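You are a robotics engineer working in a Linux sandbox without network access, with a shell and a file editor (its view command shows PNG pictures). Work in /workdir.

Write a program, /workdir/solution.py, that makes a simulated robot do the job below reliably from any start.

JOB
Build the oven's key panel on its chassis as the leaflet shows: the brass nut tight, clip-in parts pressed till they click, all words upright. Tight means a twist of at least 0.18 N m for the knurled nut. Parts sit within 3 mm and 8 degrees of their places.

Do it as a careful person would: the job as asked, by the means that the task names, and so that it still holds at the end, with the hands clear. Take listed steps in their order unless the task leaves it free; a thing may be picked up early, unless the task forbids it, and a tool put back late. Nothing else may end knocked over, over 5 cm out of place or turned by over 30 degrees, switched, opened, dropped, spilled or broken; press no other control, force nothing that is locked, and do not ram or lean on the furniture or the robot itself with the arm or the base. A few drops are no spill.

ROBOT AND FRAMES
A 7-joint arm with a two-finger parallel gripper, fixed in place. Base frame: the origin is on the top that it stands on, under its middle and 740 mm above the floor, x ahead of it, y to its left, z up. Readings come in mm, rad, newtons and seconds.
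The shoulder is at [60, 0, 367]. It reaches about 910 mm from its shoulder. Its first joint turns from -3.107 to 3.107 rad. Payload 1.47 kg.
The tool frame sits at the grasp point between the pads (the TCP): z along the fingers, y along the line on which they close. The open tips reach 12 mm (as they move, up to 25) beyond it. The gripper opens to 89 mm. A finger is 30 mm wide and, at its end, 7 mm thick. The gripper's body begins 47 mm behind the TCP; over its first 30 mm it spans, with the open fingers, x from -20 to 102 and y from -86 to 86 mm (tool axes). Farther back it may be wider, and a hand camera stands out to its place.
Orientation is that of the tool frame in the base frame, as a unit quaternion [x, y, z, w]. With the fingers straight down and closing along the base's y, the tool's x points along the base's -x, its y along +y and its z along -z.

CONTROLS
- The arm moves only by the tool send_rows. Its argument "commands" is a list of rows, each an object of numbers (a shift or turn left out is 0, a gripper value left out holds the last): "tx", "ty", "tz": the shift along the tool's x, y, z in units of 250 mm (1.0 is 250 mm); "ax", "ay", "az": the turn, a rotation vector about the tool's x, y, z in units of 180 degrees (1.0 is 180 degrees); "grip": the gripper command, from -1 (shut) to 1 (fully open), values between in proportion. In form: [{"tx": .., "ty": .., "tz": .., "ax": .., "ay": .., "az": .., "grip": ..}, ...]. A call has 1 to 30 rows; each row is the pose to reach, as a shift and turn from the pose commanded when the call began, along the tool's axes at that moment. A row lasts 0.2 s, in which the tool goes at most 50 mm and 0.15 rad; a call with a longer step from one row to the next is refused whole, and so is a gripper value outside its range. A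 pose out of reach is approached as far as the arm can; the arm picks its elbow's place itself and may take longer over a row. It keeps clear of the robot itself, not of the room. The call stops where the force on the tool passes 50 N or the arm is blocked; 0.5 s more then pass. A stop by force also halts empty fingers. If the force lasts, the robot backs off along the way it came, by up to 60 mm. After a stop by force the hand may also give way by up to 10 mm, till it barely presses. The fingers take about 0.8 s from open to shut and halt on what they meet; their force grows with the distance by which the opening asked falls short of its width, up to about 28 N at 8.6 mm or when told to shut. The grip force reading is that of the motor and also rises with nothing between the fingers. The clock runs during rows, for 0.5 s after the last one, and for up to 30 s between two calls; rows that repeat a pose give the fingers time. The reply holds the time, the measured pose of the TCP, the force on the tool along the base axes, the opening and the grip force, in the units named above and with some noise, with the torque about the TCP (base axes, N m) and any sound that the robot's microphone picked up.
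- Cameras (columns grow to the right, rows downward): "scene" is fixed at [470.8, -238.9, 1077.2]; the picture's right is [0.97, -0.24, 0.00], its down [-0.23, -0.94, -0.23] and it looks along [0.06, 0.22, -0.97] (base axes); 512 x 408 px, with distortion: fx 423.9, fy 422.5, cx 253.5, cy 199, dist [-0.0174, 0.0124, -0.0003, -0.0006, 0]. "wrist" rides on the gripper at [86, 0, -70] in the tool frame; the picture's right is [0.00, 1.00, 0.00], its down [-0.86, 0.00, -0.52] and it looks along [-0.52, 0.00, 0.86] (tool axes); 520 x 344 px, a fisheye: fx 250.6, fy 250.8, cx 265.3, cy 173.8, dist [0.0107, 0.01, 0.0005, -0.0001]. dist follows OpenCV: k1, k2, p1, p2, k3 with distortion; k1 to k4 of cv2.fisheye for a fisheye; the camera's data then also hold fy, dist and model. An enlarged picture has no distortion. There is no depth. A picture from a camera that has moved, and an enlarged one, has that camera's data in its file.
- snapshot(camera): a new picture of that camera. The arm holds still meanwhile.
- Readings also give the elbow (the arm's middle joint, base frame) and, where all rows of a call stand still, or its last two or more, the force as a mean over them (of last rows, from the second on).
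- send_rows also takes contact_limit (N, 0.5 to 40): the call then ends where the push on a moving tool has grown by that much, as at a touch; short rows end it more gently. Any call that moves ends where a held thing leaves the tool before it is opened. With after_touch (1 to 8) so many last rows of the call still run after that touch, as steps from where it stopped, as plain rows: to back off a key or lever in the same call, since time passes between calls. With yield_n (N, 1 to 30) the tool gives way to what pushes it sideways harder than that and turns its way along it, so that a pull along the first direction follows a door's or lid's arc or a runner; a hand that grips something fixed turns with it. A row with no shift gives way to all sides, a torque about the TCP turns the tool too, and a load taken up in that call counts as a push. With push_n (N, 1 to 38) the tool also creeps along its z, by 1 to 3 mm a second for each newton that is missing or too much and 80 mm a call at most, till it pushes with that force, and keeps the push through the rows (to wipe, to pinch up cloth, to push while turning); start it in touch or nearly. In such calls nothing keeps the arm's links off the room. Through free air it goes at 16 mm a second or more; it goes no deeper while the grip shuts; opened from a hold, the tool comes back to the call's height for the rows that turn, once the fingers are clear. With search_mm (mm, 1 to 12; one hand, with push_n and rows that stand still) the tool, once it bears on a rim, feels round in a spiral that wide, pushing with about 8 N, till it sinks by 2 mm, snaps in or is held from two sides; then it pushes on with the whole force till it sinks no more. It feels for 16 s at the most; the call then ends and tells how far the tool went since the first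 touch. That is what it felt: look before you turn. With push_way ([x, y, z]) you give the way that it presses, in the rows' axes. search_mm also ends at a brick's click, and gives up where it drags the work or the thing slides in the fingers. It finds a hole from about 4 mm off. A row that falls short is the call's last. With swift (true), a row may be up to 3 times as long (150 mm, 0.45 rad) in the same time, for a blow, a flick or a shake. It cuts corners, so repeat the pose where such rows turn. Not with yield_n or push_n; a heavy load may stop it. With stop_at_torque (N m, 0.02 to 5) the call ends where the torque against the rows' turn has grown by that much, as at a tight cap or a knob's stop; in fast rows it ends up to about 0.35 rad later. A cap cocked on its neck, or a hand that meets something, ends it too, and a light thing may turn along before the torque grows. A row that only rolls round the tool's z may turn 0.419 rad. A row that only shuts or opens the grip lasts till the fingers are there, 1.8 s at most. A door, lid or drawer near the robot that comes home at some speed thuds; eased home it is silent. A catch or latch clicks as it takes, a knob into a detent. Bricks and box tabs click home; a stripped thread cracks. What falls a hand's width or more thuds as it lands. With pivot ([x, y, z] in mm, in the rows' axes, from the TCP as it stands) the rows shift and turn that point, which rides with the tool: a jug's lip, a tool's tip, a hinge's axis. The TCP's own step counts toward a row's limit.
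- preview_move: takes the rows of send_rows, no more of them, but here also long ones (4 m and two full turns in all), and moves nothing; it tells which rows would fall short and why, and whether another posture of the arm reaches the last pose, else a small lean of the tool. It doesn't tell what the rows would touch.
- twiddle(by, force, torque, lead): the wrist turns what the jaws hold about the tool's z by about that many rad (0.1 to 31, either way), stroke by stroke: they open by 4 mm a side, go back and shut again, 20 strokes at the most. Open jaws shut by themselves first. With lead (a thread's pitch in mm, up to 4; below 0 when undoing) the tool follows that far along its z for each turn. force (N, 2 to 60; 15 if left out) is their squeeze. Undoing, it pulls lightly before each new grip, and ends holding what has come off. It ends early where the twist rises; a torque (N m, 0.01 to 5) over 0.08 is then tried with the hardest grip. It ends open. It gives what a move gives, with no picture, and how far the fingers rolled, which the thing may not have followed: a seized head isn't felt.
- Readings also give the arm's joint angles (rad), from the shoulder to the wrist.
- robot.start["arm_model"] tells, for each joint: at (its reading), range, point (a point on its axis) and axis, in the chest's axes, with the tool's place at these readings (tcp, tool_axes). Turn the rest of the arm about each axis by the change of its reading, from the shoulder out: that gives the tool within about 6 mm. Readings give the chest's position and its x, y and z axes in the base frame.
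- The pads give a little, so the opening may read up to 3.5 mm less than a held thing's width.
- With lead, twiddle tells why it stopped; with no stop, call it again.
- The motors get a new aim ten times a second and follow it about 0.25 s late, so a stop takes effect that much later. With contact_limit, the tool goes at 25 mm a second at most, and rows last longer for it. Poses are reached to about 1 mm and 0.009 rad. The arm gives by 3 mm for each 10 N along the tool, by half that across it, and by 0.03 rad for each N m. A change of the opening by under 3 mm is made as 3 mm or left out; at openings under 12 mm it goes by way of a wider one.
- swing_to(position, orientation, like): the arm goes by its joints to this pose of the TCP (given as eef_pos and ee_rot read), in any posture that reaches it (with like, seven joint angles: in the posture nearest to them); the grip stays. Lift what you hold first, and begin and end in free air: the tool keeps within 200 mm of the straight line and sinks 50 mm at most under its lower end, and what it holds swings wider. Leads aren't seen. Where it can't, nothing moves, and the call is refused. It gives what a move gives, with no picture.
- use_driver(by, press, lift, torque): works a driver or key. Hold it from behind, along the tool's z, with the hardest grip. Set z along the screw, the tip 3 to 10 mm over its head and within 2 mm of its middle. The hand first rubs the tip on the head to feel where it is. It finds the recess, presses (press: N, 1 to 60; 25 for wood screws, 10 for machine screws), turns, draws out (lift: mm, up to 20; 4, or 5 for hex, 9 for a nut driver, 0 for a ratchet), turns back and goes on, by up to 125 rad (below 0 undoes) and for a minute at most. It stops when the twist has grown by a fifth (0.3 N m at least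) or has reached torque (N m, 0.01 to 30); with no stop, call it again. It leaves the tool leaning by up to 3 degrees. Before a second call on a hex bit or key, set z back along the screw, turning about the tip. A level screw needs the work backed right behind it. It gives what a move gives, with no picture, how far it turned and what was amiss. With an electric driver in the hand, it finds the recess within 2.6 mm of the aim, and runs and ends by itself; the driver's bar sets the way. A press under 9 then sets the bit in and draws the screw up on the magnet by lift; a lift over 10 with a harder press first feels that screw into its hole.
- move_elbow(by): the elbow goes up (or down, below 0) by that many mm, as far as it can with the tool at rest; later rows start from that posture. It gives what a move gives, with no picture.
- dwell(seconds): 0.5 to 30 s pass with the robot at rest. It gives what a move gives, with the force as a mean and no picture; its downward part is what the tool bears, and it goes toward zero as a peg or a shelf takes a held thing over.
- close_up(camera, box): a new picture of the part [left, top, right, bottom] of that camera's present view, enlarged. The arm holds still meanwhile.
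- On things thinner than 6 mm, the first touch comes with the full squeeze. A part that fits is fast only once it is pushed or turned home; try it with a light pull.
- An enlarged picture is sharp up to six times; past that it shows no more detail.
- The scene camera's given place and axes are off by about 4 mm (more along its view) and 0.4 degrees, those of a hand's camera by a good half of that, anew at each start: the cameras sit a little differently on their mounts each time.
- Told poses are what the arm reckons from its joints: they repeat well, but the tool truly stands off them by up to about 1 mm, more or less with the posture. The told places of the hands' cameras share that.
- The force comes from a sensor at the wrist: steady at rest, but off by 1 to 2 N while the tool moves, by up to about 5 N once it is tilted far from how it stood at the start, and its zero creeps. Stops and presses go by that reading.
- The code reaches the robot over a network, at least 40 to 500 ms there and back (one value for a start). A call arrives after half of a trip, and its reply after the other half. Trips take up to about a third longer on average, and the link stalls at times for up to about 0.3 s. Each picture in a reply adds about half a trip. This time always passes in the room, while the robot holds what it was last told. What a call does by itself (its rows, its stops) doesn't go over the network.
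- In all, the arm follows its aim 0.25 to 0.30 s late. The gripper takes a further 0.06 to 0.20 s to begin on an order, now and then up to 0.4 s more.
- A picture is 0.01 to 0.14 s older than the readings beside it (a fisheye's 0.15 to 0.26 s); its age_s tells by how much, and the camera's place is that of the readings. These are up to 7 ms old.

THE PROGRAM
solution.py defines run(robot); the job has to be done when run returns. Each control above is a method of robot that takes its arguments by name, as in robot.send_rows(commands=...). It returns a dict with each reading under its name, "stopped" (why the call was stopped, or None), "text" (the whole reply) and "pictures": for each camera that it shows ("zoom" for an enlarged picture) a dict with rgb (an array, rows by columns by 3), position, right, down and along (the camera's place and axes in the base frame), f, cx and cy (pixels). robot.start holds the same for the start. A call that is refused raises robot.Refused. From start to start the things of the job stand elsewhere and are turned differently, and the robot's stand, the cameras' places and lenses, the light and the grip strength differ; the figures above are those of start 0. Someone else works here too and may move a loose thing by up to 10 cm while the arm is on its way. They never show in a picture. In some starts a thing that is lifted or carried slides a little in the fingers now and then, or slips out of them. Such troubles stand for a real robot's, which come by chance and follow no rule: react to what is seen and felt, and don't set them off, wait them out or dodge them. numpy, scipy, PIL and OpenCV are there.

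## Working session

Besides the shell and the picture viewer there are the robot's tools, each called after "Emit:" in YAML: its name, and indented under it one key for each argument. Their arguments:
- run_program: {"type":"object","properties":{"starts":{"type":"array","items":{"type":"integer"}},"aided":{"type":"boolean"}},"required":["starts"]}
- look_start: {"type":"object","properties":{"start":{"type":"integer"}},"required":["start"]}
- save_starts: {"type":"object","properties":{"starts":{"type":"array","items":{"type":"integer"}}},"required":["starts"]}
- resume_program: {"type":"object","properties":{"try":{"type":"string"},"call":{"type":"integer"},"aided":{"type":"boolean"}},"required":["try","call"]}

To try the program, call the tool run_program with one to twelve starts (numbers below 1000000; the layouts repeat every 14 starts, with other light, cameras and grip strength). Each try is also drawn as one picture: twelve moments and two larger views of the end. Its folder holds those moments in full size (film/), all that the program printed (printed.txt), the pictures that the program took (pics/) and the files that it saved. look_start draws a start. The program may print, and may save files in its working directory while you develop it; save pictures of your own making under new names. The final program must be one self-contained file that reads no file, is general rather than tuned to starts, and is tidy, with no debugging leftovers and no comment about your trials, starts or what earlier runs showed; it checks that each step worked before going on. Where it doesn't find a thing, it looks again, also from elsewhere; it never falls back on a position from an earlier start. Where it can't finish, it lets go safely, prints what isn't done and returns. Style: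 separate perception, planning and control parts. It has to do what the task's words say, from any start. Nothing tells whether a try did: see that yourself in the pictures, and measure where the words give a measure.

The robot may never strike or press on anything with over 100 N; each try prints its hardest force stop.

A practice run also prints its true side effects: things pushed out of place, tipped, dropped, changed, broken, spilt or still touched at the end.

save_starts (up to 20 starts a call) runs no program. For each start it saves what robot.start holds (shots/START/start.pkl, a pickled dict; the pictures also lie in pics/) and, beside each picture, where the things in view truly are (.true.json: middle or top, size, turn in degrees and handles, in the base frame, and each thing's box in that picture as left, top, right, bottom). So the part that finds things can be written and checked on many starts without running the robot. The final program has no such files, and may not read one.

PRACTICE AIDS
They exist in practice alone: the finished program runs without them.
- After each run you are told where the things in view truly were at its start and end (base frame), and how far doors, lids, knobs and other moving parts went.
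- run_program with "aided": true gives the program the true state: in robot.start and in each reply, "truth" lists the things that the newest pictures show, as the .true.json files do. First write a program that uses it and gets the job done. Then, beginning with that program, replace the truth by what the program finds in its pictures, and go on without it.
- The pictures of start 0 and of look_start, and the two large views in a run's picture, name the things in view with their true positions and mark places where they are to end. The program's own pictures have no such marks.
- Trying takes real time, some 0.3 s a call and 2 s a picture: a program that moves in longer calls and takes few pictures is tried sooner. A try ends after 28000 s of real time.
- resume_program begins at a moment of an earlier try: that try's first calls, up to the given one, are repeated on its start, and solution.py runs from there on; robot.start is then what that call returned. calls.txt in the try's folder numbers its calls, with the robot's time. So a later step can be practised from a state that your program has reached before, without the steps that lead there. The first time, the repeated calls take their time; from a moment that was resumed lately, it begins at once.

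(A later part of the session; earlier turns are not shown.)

```bash
cd /workdir && ls && cat mk.sh && diff -r src /tmp/src_run041 | head -300
```

```text
__pycache__
dev
lm.py
mk.sh
mont.py
pics
runs
shots
solution.py
src
start0
tr.sh
v
#!/bin/bash
# mk.sh            -> clean solution.py
# mk.sh hooks      -> with tracing
# mk.sh EXPERIMENT -> with tracing and dev/EXPERIMENT.py (defines experiment(robot))
cd /workdir
if [ -z "$1" ]; then cat src/*.py > solution.py
elif [ "$1" = hooks ]; then cat src/*.py dev/hooks.py > solution.py
else cat src/*.py dev/hooks.py dev/$1.py > solution.py; fi
python3 -m py_compile solution.py
diff -r src/20_product.py /tmp/src_run041/20_product.py
38d37
<         self.edged = self.deck < self.size[2]    # a board: its edges are too thin to stand on
79c78
<         face = 2 if self.edged else np.argmax(np.abs(place[2, :3]))
---
>         face = np.argmax(np.abs(place[2, :3]))
diff -r src/52_plan.py /tmp/src_run041/52_plan.py
138,142d137
< def strain(pitch):
<     """The cost of working at the table with the hand pitched so; the steepest angles are a last resort."""
<     return 2 * abs(pitch) + 6 * (not -0.53 < pitch < 1.09)
< 
< 
148c143
<     for pitch in np.radians(np.arange(-42, 75, 4)):
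---
>     for pitch in np.radians(np.arange(-30, 63, 4)):
151c146
<         rising = np.minimum(np.abs(let_go[2, :3]), 1.0)
---
>         rising = np.abs(let_go[2, :3])
153,159c148,149
<         tilt, tipping = np.arccos(rising[face]), np.arctan2(body.size[beside], body.size[face])
<         safe = np.clip(tipping - 0.11, 0.06, 0.6)
<         if body.edged:
<             tilt, tipping, safe = np.arccos(rising[2]), np.pi / 2, 1.41
<             foot = min(body.corners(), key=lambda corner: let_go[2, :3] @ corner)
<             let_go = shifted(let_go, (apply(lying, foot) - apply(let_go, foot)) * (1, 1, 0))
<         if tilt < safe:
---
>         tilt, tipping = np.arccos(min(rising[face], 1.0)), np.arctan2(body.size[beside], body.size[face])
>         if tilt < np.clip(tipping - 0.11, 0.06, 0.6):
161c151
<             yield let_go, lying, 25 * quarter_turns + 8 * (tilt / tipping) ** 2 + 4 * tilt + strain(pitch)
---
>             yield let_go, lying, 25 * quarter_turns + 8 * (tilt / tipping) ** 2 + 4 * tilt + 2 * abs(pitch)
171,173c161
<     palm = palm_shape(min(width + 10, FULL_OPENING)).skin(20.0) - tip_reach(width) * UP
<     least_bite = 4 if body.edged else 10
<     for pitch in np.radians(np.arange(-35, 66, 5)):
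---
>     for pitch in np.radians(np.arange(-25, 58, 5)):
183,188c171
< 
<         def over_table(frame):
<             """For each place of the tips, how far the hand keeps over the table, with 4 mm less for the palm."""
<             lowest = min((ends @ frame[2, :3]).min(), (palm @ frame[2, :3]).min() - 4)
<             return tips @ frame[2, ::2] + frame[2, 3] + lowest
< 
---
>         corners = np.insert(tips, 1, 0, axis=1)[:, None] + ends
191c174
<             better = (over_table(landing[0] @ inverse(held)) > 1.0) & (cost < costs)
---
>             better = (apply(landing[0] @ inverse(held), corners)[..., 2].min(1) > 1.0) & (cost < costs)
193,194c176,177
<         costs += 100 / np.maximum(bite, 1) + 0.05 * np.abs(tips[:, 0]) + strain(pitch) + 4 * abs(across[2])
<         for index in np.nonzero((bite >= least_bite) & (over_table(turn) > 1.2) & (costs < np.inf))[0]:
---
>         costs += 100 / np.maximum(bite, 1) + 0.05 * np.abs(tips[:, 0]) + 2 * abs(pitch) + 4 * abs(across[2])
>         for index in np.nonzero((bite >= 10) & (apply(turn, corners)[..., 2].min(1) > 1.2) & (costs < np.inf))[0]:
diff -r src/74_fit.py /tmp/src_run041/74_fit.py
137,138d136
<         if not planned.direct and next(self.planner.rest_spots(part, planned, planned.place[:3, 3]), None) is None:
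<             raise Setback("there is no spot to set it down if it is taken that way")
```

```bash
cd /workdir && ./mk.sh && wc solution.py && awk 'length>120' solution.py | wc -l && wc -l src/* && (export OMP_NUM_THREADS=1; timeout 500 python3 dev/t44.py 'range(0,20)' > /tmp/t44a.txt 2>&1 & export OMP_NUM_THREADS=1; timeout 500 python3 dev/t44.py 'range(20,40)' > /tmp/t44b.txt 2>&1; wait); tail -25 /tmp/t44a.txt; tail -25 /tmp/t44b.txt
```

```text
  2472  16562 131704 solution.py
0
    16 src/00_head.py
   261 src/10_geometry.py
   298 src/20_product.py
   102 src/30_view.py
   119 src/32_fit.py
   205 src/34_find.py
    42 src/36_track.py
   157 src/38_fallen.py
    53 src/39_scene.py
    80 src/50_kinematics.py
   439 src/52_plan.py
   151 src/70_arm.py
   181 src/72_survey.py
   368 src/74_fit.py
  2472 total
0 56 STOP key [770.  26.] up [-0.  1.  0.] 50s | I c6.8 p-20 3.0s spot 35.3s p62 second NO PATH 10.5s | D c1.4 p-0 0.6s 14 rows 202mm top 50 q2 -0.1 q4 0.1 0.2s
1 57 blue cap [503. -49.] up [-0. -1.  0.] 11s | I c11.5 p-5 9.4s spot 1.0s p62 21 rows 59mm top 37 q2 1.1 q4 -0.6 0.3s | D c0.8 p-0 0.3s 29 rows 262mm top 51 q2 -0.6 q4 0.5 0.4s
2 58 STOP key [635. -50.] up [ 0. -1.  0.] 5s | I c6.1 p-20 3.1s spot 1.0s p62 18 rows 49mm top 38 q2 0.7 q4 0.4 0.2s | D c1.1 p0 0.6s 11 rows 183mm top 50 q2 0.0 q4 -0.0 0.2s
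3 59 STOP key [690.  29.] up [-1. -0.  0.] 5s | I c4.8 p-25 3.3s spot 1.0s p62 23 rows 62mm top 46 q2 -0.8 q4 -0.5 0.2s | D c0.5 p0 0.6s 14 rows 235mm top 50 q2 0.2 q4 -0.3 0.2s
4 60 START key [701.   6.] up [-1. -0. -0.] 9s | I c5.6 p-15 5.2s spot 2.4s p62 30 rows 98mm top 46 q2 1.1 q4 -0.4 0.4s | D c0.6 p0 0.5s 18 rows 197mm top 40 q2 -0.3 q4 0.4 0.3s
5 61 black cap [621.  -2.] up [-0.  0. -1.] 10s | I c30.5 p-20 3.0s spot 2.9s p62 14 rows 42mm top 49 q2 -0.8 q4 -0.3 0.2s | I c5.5 p-20 2.7s spot 0.7s p62 14 rows 48mm top 40 q2 -0.8 q4 -0.3 0.2s | D c1.7 p0 0.3s 15 rows 138mm top 60 q2 0.3 q4 -0.3 0.2s
6 62 blue cap [591. 144.] up [-0. -1.  0.] 12s | I c19.5 p30 9.3s spot 1.4s p-26 23 rows 65mm top 37 q2 -0.6 q4 1.0 0.6s | D c0.5 p-0 0.5s 12 rows 151mm top 51 q2 -0.1 q4 0.1 0.2s
7 63 timer knob [713. 126.] up [1. 0. 0.] 10s | I c5.4 p-20 8.3s spot 0.9s p62 15 rows 89mm top 48 q2 0.8 q4 0.3 0.2s | D c0.5 p-0 0.6s 17 rows 178mm top 61 q2 -0.3 q4 0.3 0.3s
8 64 START key [399.  37.] up [ 0. -0. -1.] 17s | I c29.2 p-30 2.9s spot 7.3s p58 15 rows 77mm top 53 q2 0.8 q4 0.3 0.2s | I c5.0 p-25 3.3s spot 2.2s p62 15 rows 65mm top 46 q2 0.7 q4 0.3 0.2s | D c2.0 p-0 0.5s 19 rows 145mm top 40 q2 0.3 q4 -0.4 0.3s
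9 65 display cover [363.  74.] up [-0.  0. -1.] 27s | I c28.9 p-30 3.6s spot 5.2s p58 21 rows 89mm top 60 q2 0.9 q4 -0.0 0.3s | I c4.7 p-25 4.4s spot 12.2s p62 21 rows 75mm top 52 q2 0.7 q4 0.1 0.3s | D c1.1 p0 0.4s 15 rows 230mm top 50 q2 -0.2 q4 0.2 0.3s
10 67 START key [ 312. -150.] up [-0.  0. -1.] 15s | I c29.2 p-25 3.0s spot 6.4s p62 29 rows 177mm top 53 q2 0.1 q4 -2.4 0.4s | I c5.1 p-25 3.7s spot 0.8s p62 15 rows 43mm top 46 q2 0.7 q4 0.3 0.2s | D c2.0 p-0 0.5s 29 rows 212mm top 40 q2 0.5 q4 -0.6 0.3s
11 68 orange cap [726. -36.] up [ 0. -1.  0.] 7s | I c12.6 p60 5.3s spot 0.7s p-18 15 rows 49mm top 37 q2 0.7 q4 -0.4 0.2s | D c1.9 p0 0.4s 26 rows 264mm top 60 q2 0.5 q4 -0.5 0.3s
12 56 purple cap [456.  45.] up [-1.  0. -0.] 14s | I c10.1 p-20 12.0s spot 0.8s p38 15 rows 50mm top 40 q2 0.9 q4 -0.1 0.2s | D c2.0 p0 0.3s 15 rows 124mm top 60 q2 -0.3 q4 0.3 0.2s
13 57 OPEN key [643. 187.] up [-0.  0. -1.] 14s | I c29.4 p-30 3.3s spot 4.2s p58 38 rows 60mm top 63 q2 1.2 q4 -0.6 0.5s | I c4.4 p-25 3.8s spot 1.0s p62 15 rows 64mm top 58 q2 0.8 q4 0.3 0.2s | D c0.5 p0 0.5s 20 rows 257mm top 50 q2 -0.4 q4 0.4 0.3s
14 58 left spring [597. 114.] up [ 0. -0.  1.] 1s | D c0.3 p0 0.7s 16 rows 237mm top 45 q2 -0.2 q4 0.2 0.2s
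15 59 timer knob [625.  48.] up [ 1.  0. -0.] 10s | I c5.2 p-20 8.0s spot 0.9s p62 22 rows 37mm top 48 q2 1.0 q4 -0.2 0.2s | D c0.6 p-0 0.6s 13 rows 170mm top 61 q2 -0.2 q4 0.2 0.2s
16 60 yellow cap [310. 105.] up [0. 1. 0.] 56s | I c9.3 p-15 3.0s spot 42.0s p62 second NO PATH 10.9s | D c1.9 p-0 0.2s 25 rows 163mm top 60 q2 0.5 q4 -0.6 0.2s
17 61 START key [323.  11.] up [-0.  0. -1.] 16s | I c29.5 p-25 3.2s spot 6.9s p62 31 rows 255mm top 83 q2 1.2 q4 -0.7 0.4s | I c5.0 p-30 3.4s spot 1.0s p58 15 rows 55mm top 46 q2 0.8 q4 0.2 0.2s | D c0.5 p0 0.4s 17 rows 113mm top 40 q2 -0.3 q4 0.3 0.2s
18 62 OPEN key [630.  26.] up [ 0.  0. -1.] 12s | I c29.6 p-25 3.1s spot 3.2s p62 19 rows 38mm top 52 q2 -0.8 q4 -0.1 0.2s | I c4.7 p-25 3.5s spot 1.1s p62 15 rows 38mm top 43 q2 -0.7 q4 -0.2 0.2s | D c1.1 p0 0.6s 9 rows 137mm top 50 q2 -0.0 q4 0.0 0.2s
19 63 purple cap [726. -25.] up [-0. -1. -0.] 4s | I c7.1 p-15 2.6s spot 0.8s p62 18 rows 78mm top 37 q2 0.6 q4 0.5 0.2s | D c2.4 p0 0.4s 12 rows 205mm top 60 q2 0.0 q4 -0.0 0.2s
20 64 OPEN key [383. -77.] up [ 0.  0. -1.] 14s | I c29.1 p-25 3.4s spot 4.1s p62 26 rows 54mm top 63 q2 0.9 q4 -0.2 0.3s | I c4.6 p-25 3.7s spot 1.1s p62 15 rows 53mm top 58 q2 0.4 q4 0.5 0.2s | D c2.0 p-0 0.5s 20 rows 144mm top 50 q2 0.3 q4 -0.4 0.3s
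21 65 key frame [701. 125.] up [-0.  0. -1.] 37s | I c34.8 p-25 6.4s spot 22.9s p62 17 rows 297mm top 92 q2 0.6 q4 0.1 0.3s | I c4.6 p-20 5.2s spot 1.1s p62 18 rows 67mm top 74 q2 0.2 q4 0.7 0.2s | D c0.6 p-0 0.4s 24 rows 178mm top 45 q2 -0.5 q4 0.5 0.4s
22 67 START key [ 341. -330.] up [-0. -1.  0.] 5s | I c6.1 p-15 3.2s spot 1.1s p62 21 rows 56mm top 38 q2 1.0 q4 -0.4 0.3s | D c1.0 p0 0.5s 16 rows 171mm top 40 q2 0.2 q4 -0.3 0.3s
23 68 beeper [595. -18.] up [ 1. -0. -0.] 10s | I c9.1 p-5 7.7s spot 1.0s p62 16 rows 50mm top 37 q2 0.9 q4 0.1 0.2s | D c0.6 p-0 0.6s 25 rows 208mm top 60 q2 -0.5 q4 0.6 0.4s
24 56 display cover [679. -44.] up [ 0. -0. -1.] 26s | I c29.3 p-25 4.3s spot 12.1s p62 31 rows 83mm top 60 q2 1.3 q4 -0.8 0.4s | I c4.6 p-20 4.8s spot 3.3s p62 31 rows 50mm top 52 q2 -1.3 q4 0.6 0.4s | D c0.7 p-0 0.6s 31 rows 323mm top 50 q2 0.6 q4 -0.6 0.4s
25 57 yellow cap [250.   8.] up [0. 1. 0.] 52s | I c6.6 p-15 2.6s spot 44.0s p62 45 rows 426mm top 52 q2 -1.3 q4 0.8 4.5s | D c1.9 p-0 0.3s 29 rows 250mm top 60 q2 0.7 q4 -0.7 0.4s
26 58 OPEN key [742.  49.] up [-0.  0. -1.] 13s | I c29.5 p-30 3.1s spot 4.0s p58 39 rows 102mm top 63 q2 1.2 q4 -0.6 0.4s | I c4.4 p-25 3.9s spot 0.9s p62 15 rows 58mm top 58 q2 0.9 q4 0.3 0.2s | D c0.5 p0 0.5s 17 rows 197mm top 50 q2 -0.3 q4 0.3 0.3s
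27 59 beeper [613. -53.] up [1. 0. 0.] 23s | I c27.1 p-0 7.8s spot 6.5s p-2 8 rows 38mm top 37 q2 -0.1 q4 0.1 0.1s | I c10.3 p-5 6.5s spot 0.8s p62 20 rows 38mm top 37 q2 0.4 q4 0.8 0.2s | D c0.4 p-0 0.5s 20 rows 287mm top 55 q2 -0.3 q4 0.4 0.2s
28 60 black cap [707.  72.] up [ 0.  0. -1.] 17s | I c31.4 p-20 2.8s spot 9.0s p62 30 rows 53mm top 49 q2 -0.5 q4 -1.3 0.3s | I c6.1 p-15 3.0s spot 1.0s p62 29 rows 57mm top 40 q2 1.2 q4 -0.7 0.3s | D c1.9 p0 0.3s 15 rows 140mm top 60 q2 -0.3 q4 0.3 0.2s
29 61 timer knob [259. -38.] up [1. 0. 0.] 22s | I c8.6 p0 19.0s spot 1.4s p62 19 rows 359mm top 69 q2 0.2 q4 0.9 0.3s | D c0.4 p-0 0.7s 27 rows 154mm top 61 q2 -0.6 q4 0.5 0.4s
30 62 orange cap [653. 125.] up [-1. -0.  0.] 5s | I c5.5 p-25 2.7s spot 1.0s p62 38 rows 61mm top 40 q2 1.3 q4 -0.8 0.4s | D c1.9 p0 0.3s 20 rows 136mm top 60 q2 -0.3 q4 0.3 0.3s
31 63 yellow cap [331.  95.] up [-0.  0. -1.] 17s | I c30.8 p-15 2.9s spot 9.5s p62 34 rows 309mm top 68 q2 -1.1 q4 0.3 0.4s | I c5.5 p-25 2.9s spot 0.9s p62 38 rows 55mm top 40 q2 1.3 q4 -0.7 0.3s | D c1.9 p0 0.2s 16 rows 173mm top 60 q2 -0.3 q4 0.3 0.2s
32 64 OPEN key [732.  31.] up [ 0. -0. -1.] 15s | I c29.5 p-30 3.4s spot 4.1s p58 19 rows 73mm top 63 q2 0.7 q4 0.3 0.2s | I c4.2 p-25 3.9s spot 2.4s p62 20 rows 130mm top 58 q2 0.9 q4 0.4 0.3s | D c2.1 p-0 0.5s 24 rows 137mm top 50 q2 0.5 q4 -0.5 0.3s
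33 65 OPEN key [443.  98.] up [ 0.  0. -1.] 13s | I c29.4 p-25 3.1s spot 3.5s p62 38 rows 71mm top 63 q2 -1.2 q4 0.6 0.4s | I c4.7 p-20 3.7s spot 1.2s p62 14 rows 48mm top 58 q2 -0.5 q4 -0.3 0.2s | D c1.9 p0 0.4s 19 rows 190mm top 50 q2 -0.3 q4 0.4 0.3s
34 67 beeper [612. -93.] up [ 1.  0. -0.] 25s | I c27.7 p-0 7.1s spot 6.9s p-2 4 rows 40mm top 37 q2 0.0 q4 0.0 0.1s | I c9.5 p-5 4.9s spot 5.1s p62 19 rows 118mm top 37 q2 -0.6 q4 -0.7 0.2s | D c0.4 p0 0.4s 35 rows 190mm top 55 q2 0.7 q4 -0.8 0.3s
35 68 orange cap [300.  79.] up [0. 1. 0.] 19s | I c9.6 p55 2.7s spot 10.5s p-22 second NO PATH 5.3s | D c1.9 p-0 0.2s 10 rows 123mm top 60 q2 0.1 q4 -0.1 0.1s
36 56 display cover [360. -18.] up [ 0.  0. -1.] 15s | I c28.9 p-30 2.0s spot 8.7s p58 39 rows 59mm top 60 q2 0.1 q4 -2.6 0.3s | I c5.0 p-20 2.0s spot 1.9s p62 25 rows 382mm top 74 q2 0.8 q4 0.6 0.2s | D c0.4 p0 0.2s 29 rows 331mm top 50 q2 -0.5 q4 0.5 0.2s
37 57 left spring [554. -36.] up [1. 0. 0.] 5s | I c12.9 p-0 4.0s spot 0.4s p62 12 rows 27mm top 45 q2 0.7 q4 0.6 0.1s | D c0.5 p-0 0.3s 27 rows 170mm top 45 q2 -0.6 q4 0.7 0.1s
38 58 knurled nut [318. 144.] up [ 1. -0.  0.] 16s | I c20.5 p-10 3.4s spot 11.6s p54 32 rows 418mm top 66 q2 0.5 q4 -2.5 0.4s | D c1.2 p-0 0.2s 27 rows 173mm top 60 q2 0.6 q4 -0.6 0.2s
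39 59 timer knob [614. -10.] up [ 0.  0. -1.] 16s | I c30.0 p-25 7.4s spot 3.7s p62 15 rows 37mm top 58 q2 0.9 q4 0.3 0.1s | I c5.2 p-25 3.6s spot 0.4s p62 15 rows 42mm top 48 q2 0.9 q4 0.2 0.1s | D c0.6 p0 0.3s 15 rows 194mm top 61 q2 -0.2 q4 0.2 0.1s
```

```bash
cd /workdir && cat src/74_fit.py
```

```text
class Fitter:
    """Takes one part to its place."""

    NEAR = 27.0     # how far short of a grasp the hand stops for a look
    HOVER = 9.0     # how far above its guides a part is held for a look
    TRUST = (0.3, 1.0, 0.0)    # in that look: little along the camera's slant, fully across it
    TRIES = 24      # how often a part may be taken, set down or sought
    SLIDES = 4      # how often it is taken anew because it seems to have slid; after that it is fitted by touch
    # Where a part is tried, in mm from its place, while it stands on the rim of its guides.
    SIDESTEPS = ((0, 0), (1.3, 0), (-1.3, 0), (0, 1.1), (0, -1.1), (2.6, 0), (-2.6, 0), (0, 2.4), (0, -2.4))

    def __init__(self, arm, surveyor):
        self.arm, self.surveyor, self.scene, self.planner = arm, surveyor, surveyor.scene, surveyor.planner
        self.grasp = None        # of the part in the hand
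        self.as_taken = None     # its place and a view of it as the jaws shut
        self.slides = 0          # how often it seemed to have slid
        self.doubt = None        # "moved", "fallen" or "blocked", where the part has to be looked into
        self.read = False        # its print was read when it was last looked for
        self.tight = False       # the nut has taken its torque
        self.failed = []         # tool poses of the grasps that were tried on it in vain
        self.spare = 0.8         # the least room that the fingers must have round it
        self.pops = arm.sounds["pop"]    # those that have been seen to

    def persist(self, part, step, tries):
        """Repeat a step, starting over after a setback, till it says that it is done; returns whether it did."""
        for _ in range(tries):
            try:
                if step(self, part):
                    return True
            except Setback as setback:
                print(f"{part.name}: {setback}")
                if self.grasp and not self.holds():
                    self.release(part, self.arm.tool @ inverse(self.grasp.hold), "fallen")
                self.withdraw(part)
        if self.holds():
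            self.give_up(part)
        return False

    def fit(self, part):
        if not self.persist(part, Fitter.advance, self.TRIES):
            raise Impasse(f"the {part.name} could not be fitted")
        if not self.persist(part, Fitter.secure, 4):
            raise Impasse(f"a clip at the {part.name} does not hold")

    def advance(self, part):
        """Do the next thing that a part needs; returns whether it is fitted."""
        if self.grasp:
            self.set_down(part)
        elif self.doubt == "blocked":
            self.make_room(part)
        elif self.doubt or part not in self.scene.loose:
            self.look_for(part)
        elif self.scene.in_guides(part) and (part.joint != "thread" or self.tight):
            self.finish(part)
        elif self.take(part) and self.grasp.direct:
            self.insert(part, self.line_up(part))
        return part in self.scene.fitted

    def put_aside(self, part):
        """Do the next thing that takes a part to a free spot; returns whether it is there."""
        if self.doubt:
            self.look_for(part)
        elif self.grasp or self.take(part):
            self.set_down(part)
            return True
        return False

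    def look_for(self, part):
        self.read, self.doubt = self.surveyor.look_for(part, self.doubt in ("fallen", "blocked")), None

    def make_room(self, part):
        """Where a part can't be got at: see what stands round it now and move that aside, or do with less room."""
        scene, place = self.scene, self.scene.loose[part]
        self.surveyor.survey()
        scene.loose[part], self.doubt = place, "fallen"
        for other in scene.neighbours(part, 35):
            if Fitter(self.arm, self.surveyor).persist(other, Fitter.put_aside, 4):
                return
        self.spare = max(self.spare - 0.65, -0.5)

    def holds(self):
        return self.grasp is not None and self.grasp.widths[0] - 4 < self.arm.opening < self.grasp.widths[1] + 1.5

    def check_hold(self):
        if not self.holds():
            raise Setback("it slipped out of the fingers")

    def release(self, part, place, doubt=None):
        """Note that a part is out of the hand, and about where."""
        self.grasp, self.scene.loose[part], self.doubt, self.read = None, place, doubt, False

    def withdraw(self, part):
        """Take a low hand clear of the things."""
        if self.arm.tool[2, 3] < 125:
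            self.arm.move(self.planner.way_out(part, self.arm.aim, self.arm.opening, STANDOFF), step=20)

    def give_up(self, part):
        """Free the hand: on a free spot if it can, or else on what is under it."""
        try:
            self.set_down(part)
        except Setback:
            self.arm.feel(shifted(self.arm.aim, (12 - self.arm.tool[2, 3]) * UP))
            self.arm.move(opening=min(self.arm.opening + RELEASE, FULL_OPENING))

    def hidden(self, part):
        """Whether the robot's stand is between the hand camera and some of a loose part."""
        corners = apply(self.scene.loose[part], part.body.corners())
        return ROBOT_STAND.hides(corners, (self.arm.tool @ self.arm.mount)[:3, 3], 0.0).any()

    def sight(self, part):
        """A close look at a part that stands on the table; where it is another of its build, the two trade places."""
        scene, guess = self.scene, self.scene.loose[part]
        view = self.arm.look(apply(guess, part.body.corners(14)))
        kin = [part] + [other for other in self.surveyor.wanted if other.body is part.body and other is not part]
        sighting = sight_standing(kin, view, guess, scene.table, scene.things(part))
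        if sighting.quality < 0.3:
            self.doubt = "moved"
            raise Setback("it is not where it was seen")
        if not (sighting.legible or self.read):
            self.doubt = "fallen"
            raise Setback("its print can't be read")
        if sighting.part is not part:
            scene.loose[part] = scene.loose.get(sighting.part, guess)
        scene.loose[sighting.part] = sighting.pose
        return sighting.part is part

    def take(self, part):
        """Pick a part up; returns False where a close look shows that it has to be reached in another way."""
        arm, biases = self.arm, [(tool, 6.0) for tool in self.failed]
        grasp = planned = self.planner.grasp(part, arm.joints, biases, self.spare)
        if planned is None:
            self.doubt = "blocked"
            raise Setback("no way to take it was found")
        self.failed.append(planned.tool)
        if not planned.direct and next(self.planner.rest_spots(part, planned, planned.place[:3, 3]), None) is None:
            raise Setback("there is no spot to set it down if it is taken that way")
        if planned.opening < arm.opening - 3:
            arm.move(opening=planned.opening)
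        self.surveyor.travel(planned.joints)
        arm.move(backed(planned.tool, self.NEAR), opening=planned.opening, hold=2)
        if stands(planned.place) and (planned.direct or not self.hidden(part)):
            biases.append((planned.tool, -4.0))
            grasp = self.sight(part) and self.planner.grasp(part, arm.joints, biases, self.spare)
        taken = bool(grasp) and angle_between(planned.tool, grasp.tool) < 0.3
        if taken:
            self.close_on(part, grasp)
        else:
            arm.move(backed(planned.tool, STANDOFF), step=25)
        self.failed.pop()
        return taken

    def close_on(self, part, grasp):
        """Go the last stretch to a grasp, shut the jaws and lift the part a little."""
        arm = self.arm
        if arm.move(backed(grasp.tool, self.NEAR - 2), grasp.tool, opening=grasp.opening, step=5, contact_limit=5):
            arm.move(opening=0)
            self.grasp = grasp
        if not self.holds():
            arm.move(opening=grasp.opening)
            doubts = ("blocked", None if stands(grasp.place) else "fallen", "fallen")
            self.release(part, grasp.place, doubts[len(self.failed) % 3])
            raise Setback("the jaws did not get it")
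        del self.scene.loose[part]
        if stands(grasp.place):
            grasp.hold = settled(inverse(grasp.place) @ arm.tool)
        if grasp.direct:
            place = arm.tool @ inverse(grasp.hold)
            self.as_taken = (place, arm.look(apply(place, part.body.corners(8))))
        arm.move(self.planner.way_out(part, arm.aim, arm.opening, 15), step=8)
        self.check_hold()

    def carry(self, part, goal):
        """Take the held part to a pose: low, so that it would not fall far, or failing that by a swing."""
        arm, hold = self.arm, self.grasp.hold
        for _ in range(2):
            path = self.planner.carry(part, self.grasp, arm.joints, arm.aim @ inverse(hold), goal)
            arrived = path is not None and arm.move(path[0], *path[:-1], path[-2], path[-1], hold=2)
            if path is not None and not self.holds():
                stop = np.argmin(np.linalg.norm(path[:, :3, 3] - arm.tool[:3, 3], axis=1))
                self.release(part, path[max(stop - 2, 0)] @ inverse(hold), "fallen")
            self.check_hold()
            if arrived:
                return
            self.withdraw(part)
            self.check_hold()
        self.surveyor.approach(backed(goal @ hold, -CARRY_HEIGHT), part, hold)
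        arm.move(goal @ hold, step=20, hold=2)
        self.check_hold()

    def set_down(self, part):
        """Put the held part on a free spot of the table, upright or a quarter turn nearer to that."""
        arm, grasp, blocked = self.arm, self.grasp, []
        while True:
            spot = self.planner.rest_spot(part, grasp, arm.joints, arm.aim @ inverse(grasp.hold), blocked)
            if spot is None:
                raise Setback("no free spot was found to set it down")
            let_go, lying = (spot @ place for place in grasp.landing)
            self.carry(part, shifted(let_go, CARRY_HEIGHT * UP))
            arm.feel(shifted(let_go @ grasp.hold, -8 * UP))
            self.check_hold()
            if self.height(let_go) < 13:
                arm.move(opening=grasp.parting)
                self.release(part, lying, None if stands(grasp.place) else "fallen")
                arm.move(backed(arm.aim, STANDOFF), step=25)
                return
            blocked.append(spot[:3, 3])
            arm.move(shifted(arm.aim, 15 * UP))

    def line_up(self, part):
        """Hold a part over its place, see that it sits in the fingers as it did, and return where its home is."""
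        arm, scene, seat = self.arm, self.scene, self.scene.seat(part)
        self.carry(part, shifted(seat, (part.body.entry + self.HOVER) * UP))
        held = arm.tool @ inverse(self.grasp.hold)
        view = arm.look(np.r_[apply(held, part.body.corners(8)), apply(seat, part.body.corners(22))])
        if self.slides < self.SLIDES and has_slid(part.body, *self.as_taken, view):
            self.slides += 1
            raise Setback("it slid in the fingers")
        fit = refine(scene.assembly(), [view], scene.chassis, (0.7, 0.7, 0.1, 0.001, 0.001, 0.001),
                     [(part.body.solid, held)])
        offset = (inverse(seat) @ fit.pose @ inverse(scene.chassis) @ seat)[:3, 3]
        return seat @ pose(np.clip(offset * self.TRUST, -1.0, 1.0))

    def height(self, home):
        """How far the held part is above its home, if it has not slid."""
        return (self.arm.tool @ inverse(self.grasp.hold))[2, 3] - home[2, 3]

    def enter(self, part, home):
        """Lower the held part into its guides with a light push."""
        arm, body = self.arm, part.body
        for x, y in self.SIDESTEPS:
            tool = home @ flat_pose(x, y) @ self.grasp.hold
            arm.move(shifted(tool, (body.entry + 4) * UP), step=5)
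            arm.feel(shifted(tool, -3 * UP))
            for _ in range(16):
                before = self.height(home)
                self.check_hold()
                arm.press(7)
                if self.height(home) < body.guided or "snap" in arm.heard:
                    return
                if before - self.height(home) < 0.5:
                    break
            arm.press(0)
        raise Setback("it did not go into its guides")

    def click(self, forces):
        """Press harder step by step; returns whether the clip was heard."""
        for force in forces:
            if "snap" not in self.arm.heard:
                self.arm.press(force)
        return "snap" in self.arm.heard

    def let_go(self, part, home):
        arm, tool = self.arm, home @ self.grasp.hold
        arm.press(2)
        arm.move(opening=self.grasp.widths[0] + RELEASE)
        self.release(part, home, "fallen")
        arm.move(shifted(arm.aim, 10 * UP), shifted(tool, 45 * UP), step=15, hold=1)

    def prodding(self, part):
        """The tool pose with the shut finger tips on a part that is home."""
        height, turn = part.body.prod
        frame = self.scene.chassis @ flat_pose(*part.seat, turn)
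        return frame @ outward(frame) @ tool_pose((0, 0, height + tip_reach(0)), 0.0)

    def prod(self, part):
        """Press a part that stands in its guides with the shut finger tips, till it clicks or is felt to be home."""
        arm, tool = self.arm, self.prodding(part)
        arm.heard.clear()
        arm.move(shifted(tool, 45 * UP), shifted(tool, 16 * UP), opening=0, step=12)
        arm.feel(shifted(tool, -4 * UP))
        arm.press(15)
        clicked = self.click((27, 38, 38))
        arm.press(4)
        level = arm.tool[2, 3] - tool[2, 3]
        arm.move(shifted(tool, 45 * UP), step=15)
        if not clicked and abs(level) > 1.8:
            raise Setback("it did not click")

    def screw(self, part, home):
        """Run the nut down its thread and tighten it."""
        arm, tool = self.arm, home @ self.grasp.hold
        for _ in range(3):
            if arm.force[2] < 3.5:
                arm.press(7)
        start = self.height(home)
        arm.press(2)
        if start < 3:
            self.grasp.hold, self.grasp.landing = part.body.flip @ self.grasp.hold, (part.body.flip, part.body.flip)
            raise Setback("it does not take the thread this way up")
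        turned, tight = 0.0, False
        for _ in range(6):
            reply = arm.call("twiddle", by=19.0, force=15, torque=NUT_TORQUE, lead=THREAD_PITCH)
            turned += reply["fingers rolled"]
            arm.aim, tight = arm.tool, "torque" in (reply["stopped"] or "")
            height = start - THREAD_PITCH * turned / (2 * np.pi)
            if tight:
                break
            arm.move(tool_pose(tool[:3, 3] + (max(height, 0) + 0.5) * UP, yaw_of(arm.tool)))
        if tight and height > 2.5:
            arm.call("twiddle", by=-min(turned + 7, 31), force=40, lead=-THREAD_PITCH)
            arm.aim = arm.tool
            raise Setback("it bound on the thread")
        self.release(part, home, "fallen")
        arm.move(shifted(arm.aim, 45 * UP), step=15, hold=1)
        if not tight:
            raise Setback("it did not come tight")
        self.tight = True

    def insert(self, part, home):
        self.arm.heard.clear()
        self.enter(part, home)
        if part.joint == "thread":
            self.screw(part, home)
        else:
            clicked = part.joint == "rest" or self.click((14, 19, 23, 23))
            self.let_go(part, home)
            if not clicked:
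                self.prod(part)
        self.confirm(part)

    def confirm(self, part):
        """See that a part that was let go is on its place."""
        scene, seat = self.scene, self.scene.seat(part)
        view = self.arm.look(apply(seat, part.body.corners(16)))
        fit = refine(part.body.shape, [view], seat, (0.7, 0.7, 0.3, 0.005, 0.005, 0.01), scene.things(part))
        if fit.score < 0.36 or np.linalg.norm((fit.pose - seat)[:3, 3]) > 2.5:
            raise Setback("it is not seen on its place")
        scene.mark_fitted(part)
        self.arm.move(shifted(self.arm.aim, 30 * UP))

    def finish(self, part):
        """Make sure of a part that was found in its guides."""
        if part.joint == "clip":
            self.doubt = "fallen"
            self.surveyor.approach(self.prodding(part))
            self.prod(part)
            self.withdraw(part)
        self.scene.mark_fitted(part)

    def secure(self, part):
        """Where a clip came open, press the part and those round it home again; returns whether all is shut."""
        pops = self.arm.sounds["pop"]
        for other in self.scene.fitted * (pops > self.pops):
            tool, near = self.prodding(other), np.linalg.norm(np.subtract(other.seat, part.seat)) < 45
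            if near and other.joint == "clip" and self.planner.hand_room(tool, 0, self.scene.things(other), (0,)) > 0:
                self.surveyor.approach(tool)
                self.prod(other)
        self.pops = pops
        return self.arm.sounds["pop"] == pops


def run(robot):
    arm = Arm(robot)
    surveyor = Surveyor(arm, leaflet_steps())
    try:
        surveyor.find_bench()
        surveyor.survey()
        for part in surveyor.wanted:
            Fitter(arm, surveyor).fit(part)
    except (Setback, Impasse) as reason:
        print(f"Stopped: {reason}")
    arm.move(shifted(arm.aim, max(200 - arm.tool[2, 3], 5) * UP))
    if surveyor.wanted:
        print("Not done: " + ", ".join(part.name for part in surveyor.wanted))
    else:
        print(f"The key panel is built, with the nut tight and {arm.sounds['snap']} clicks heard.")
```

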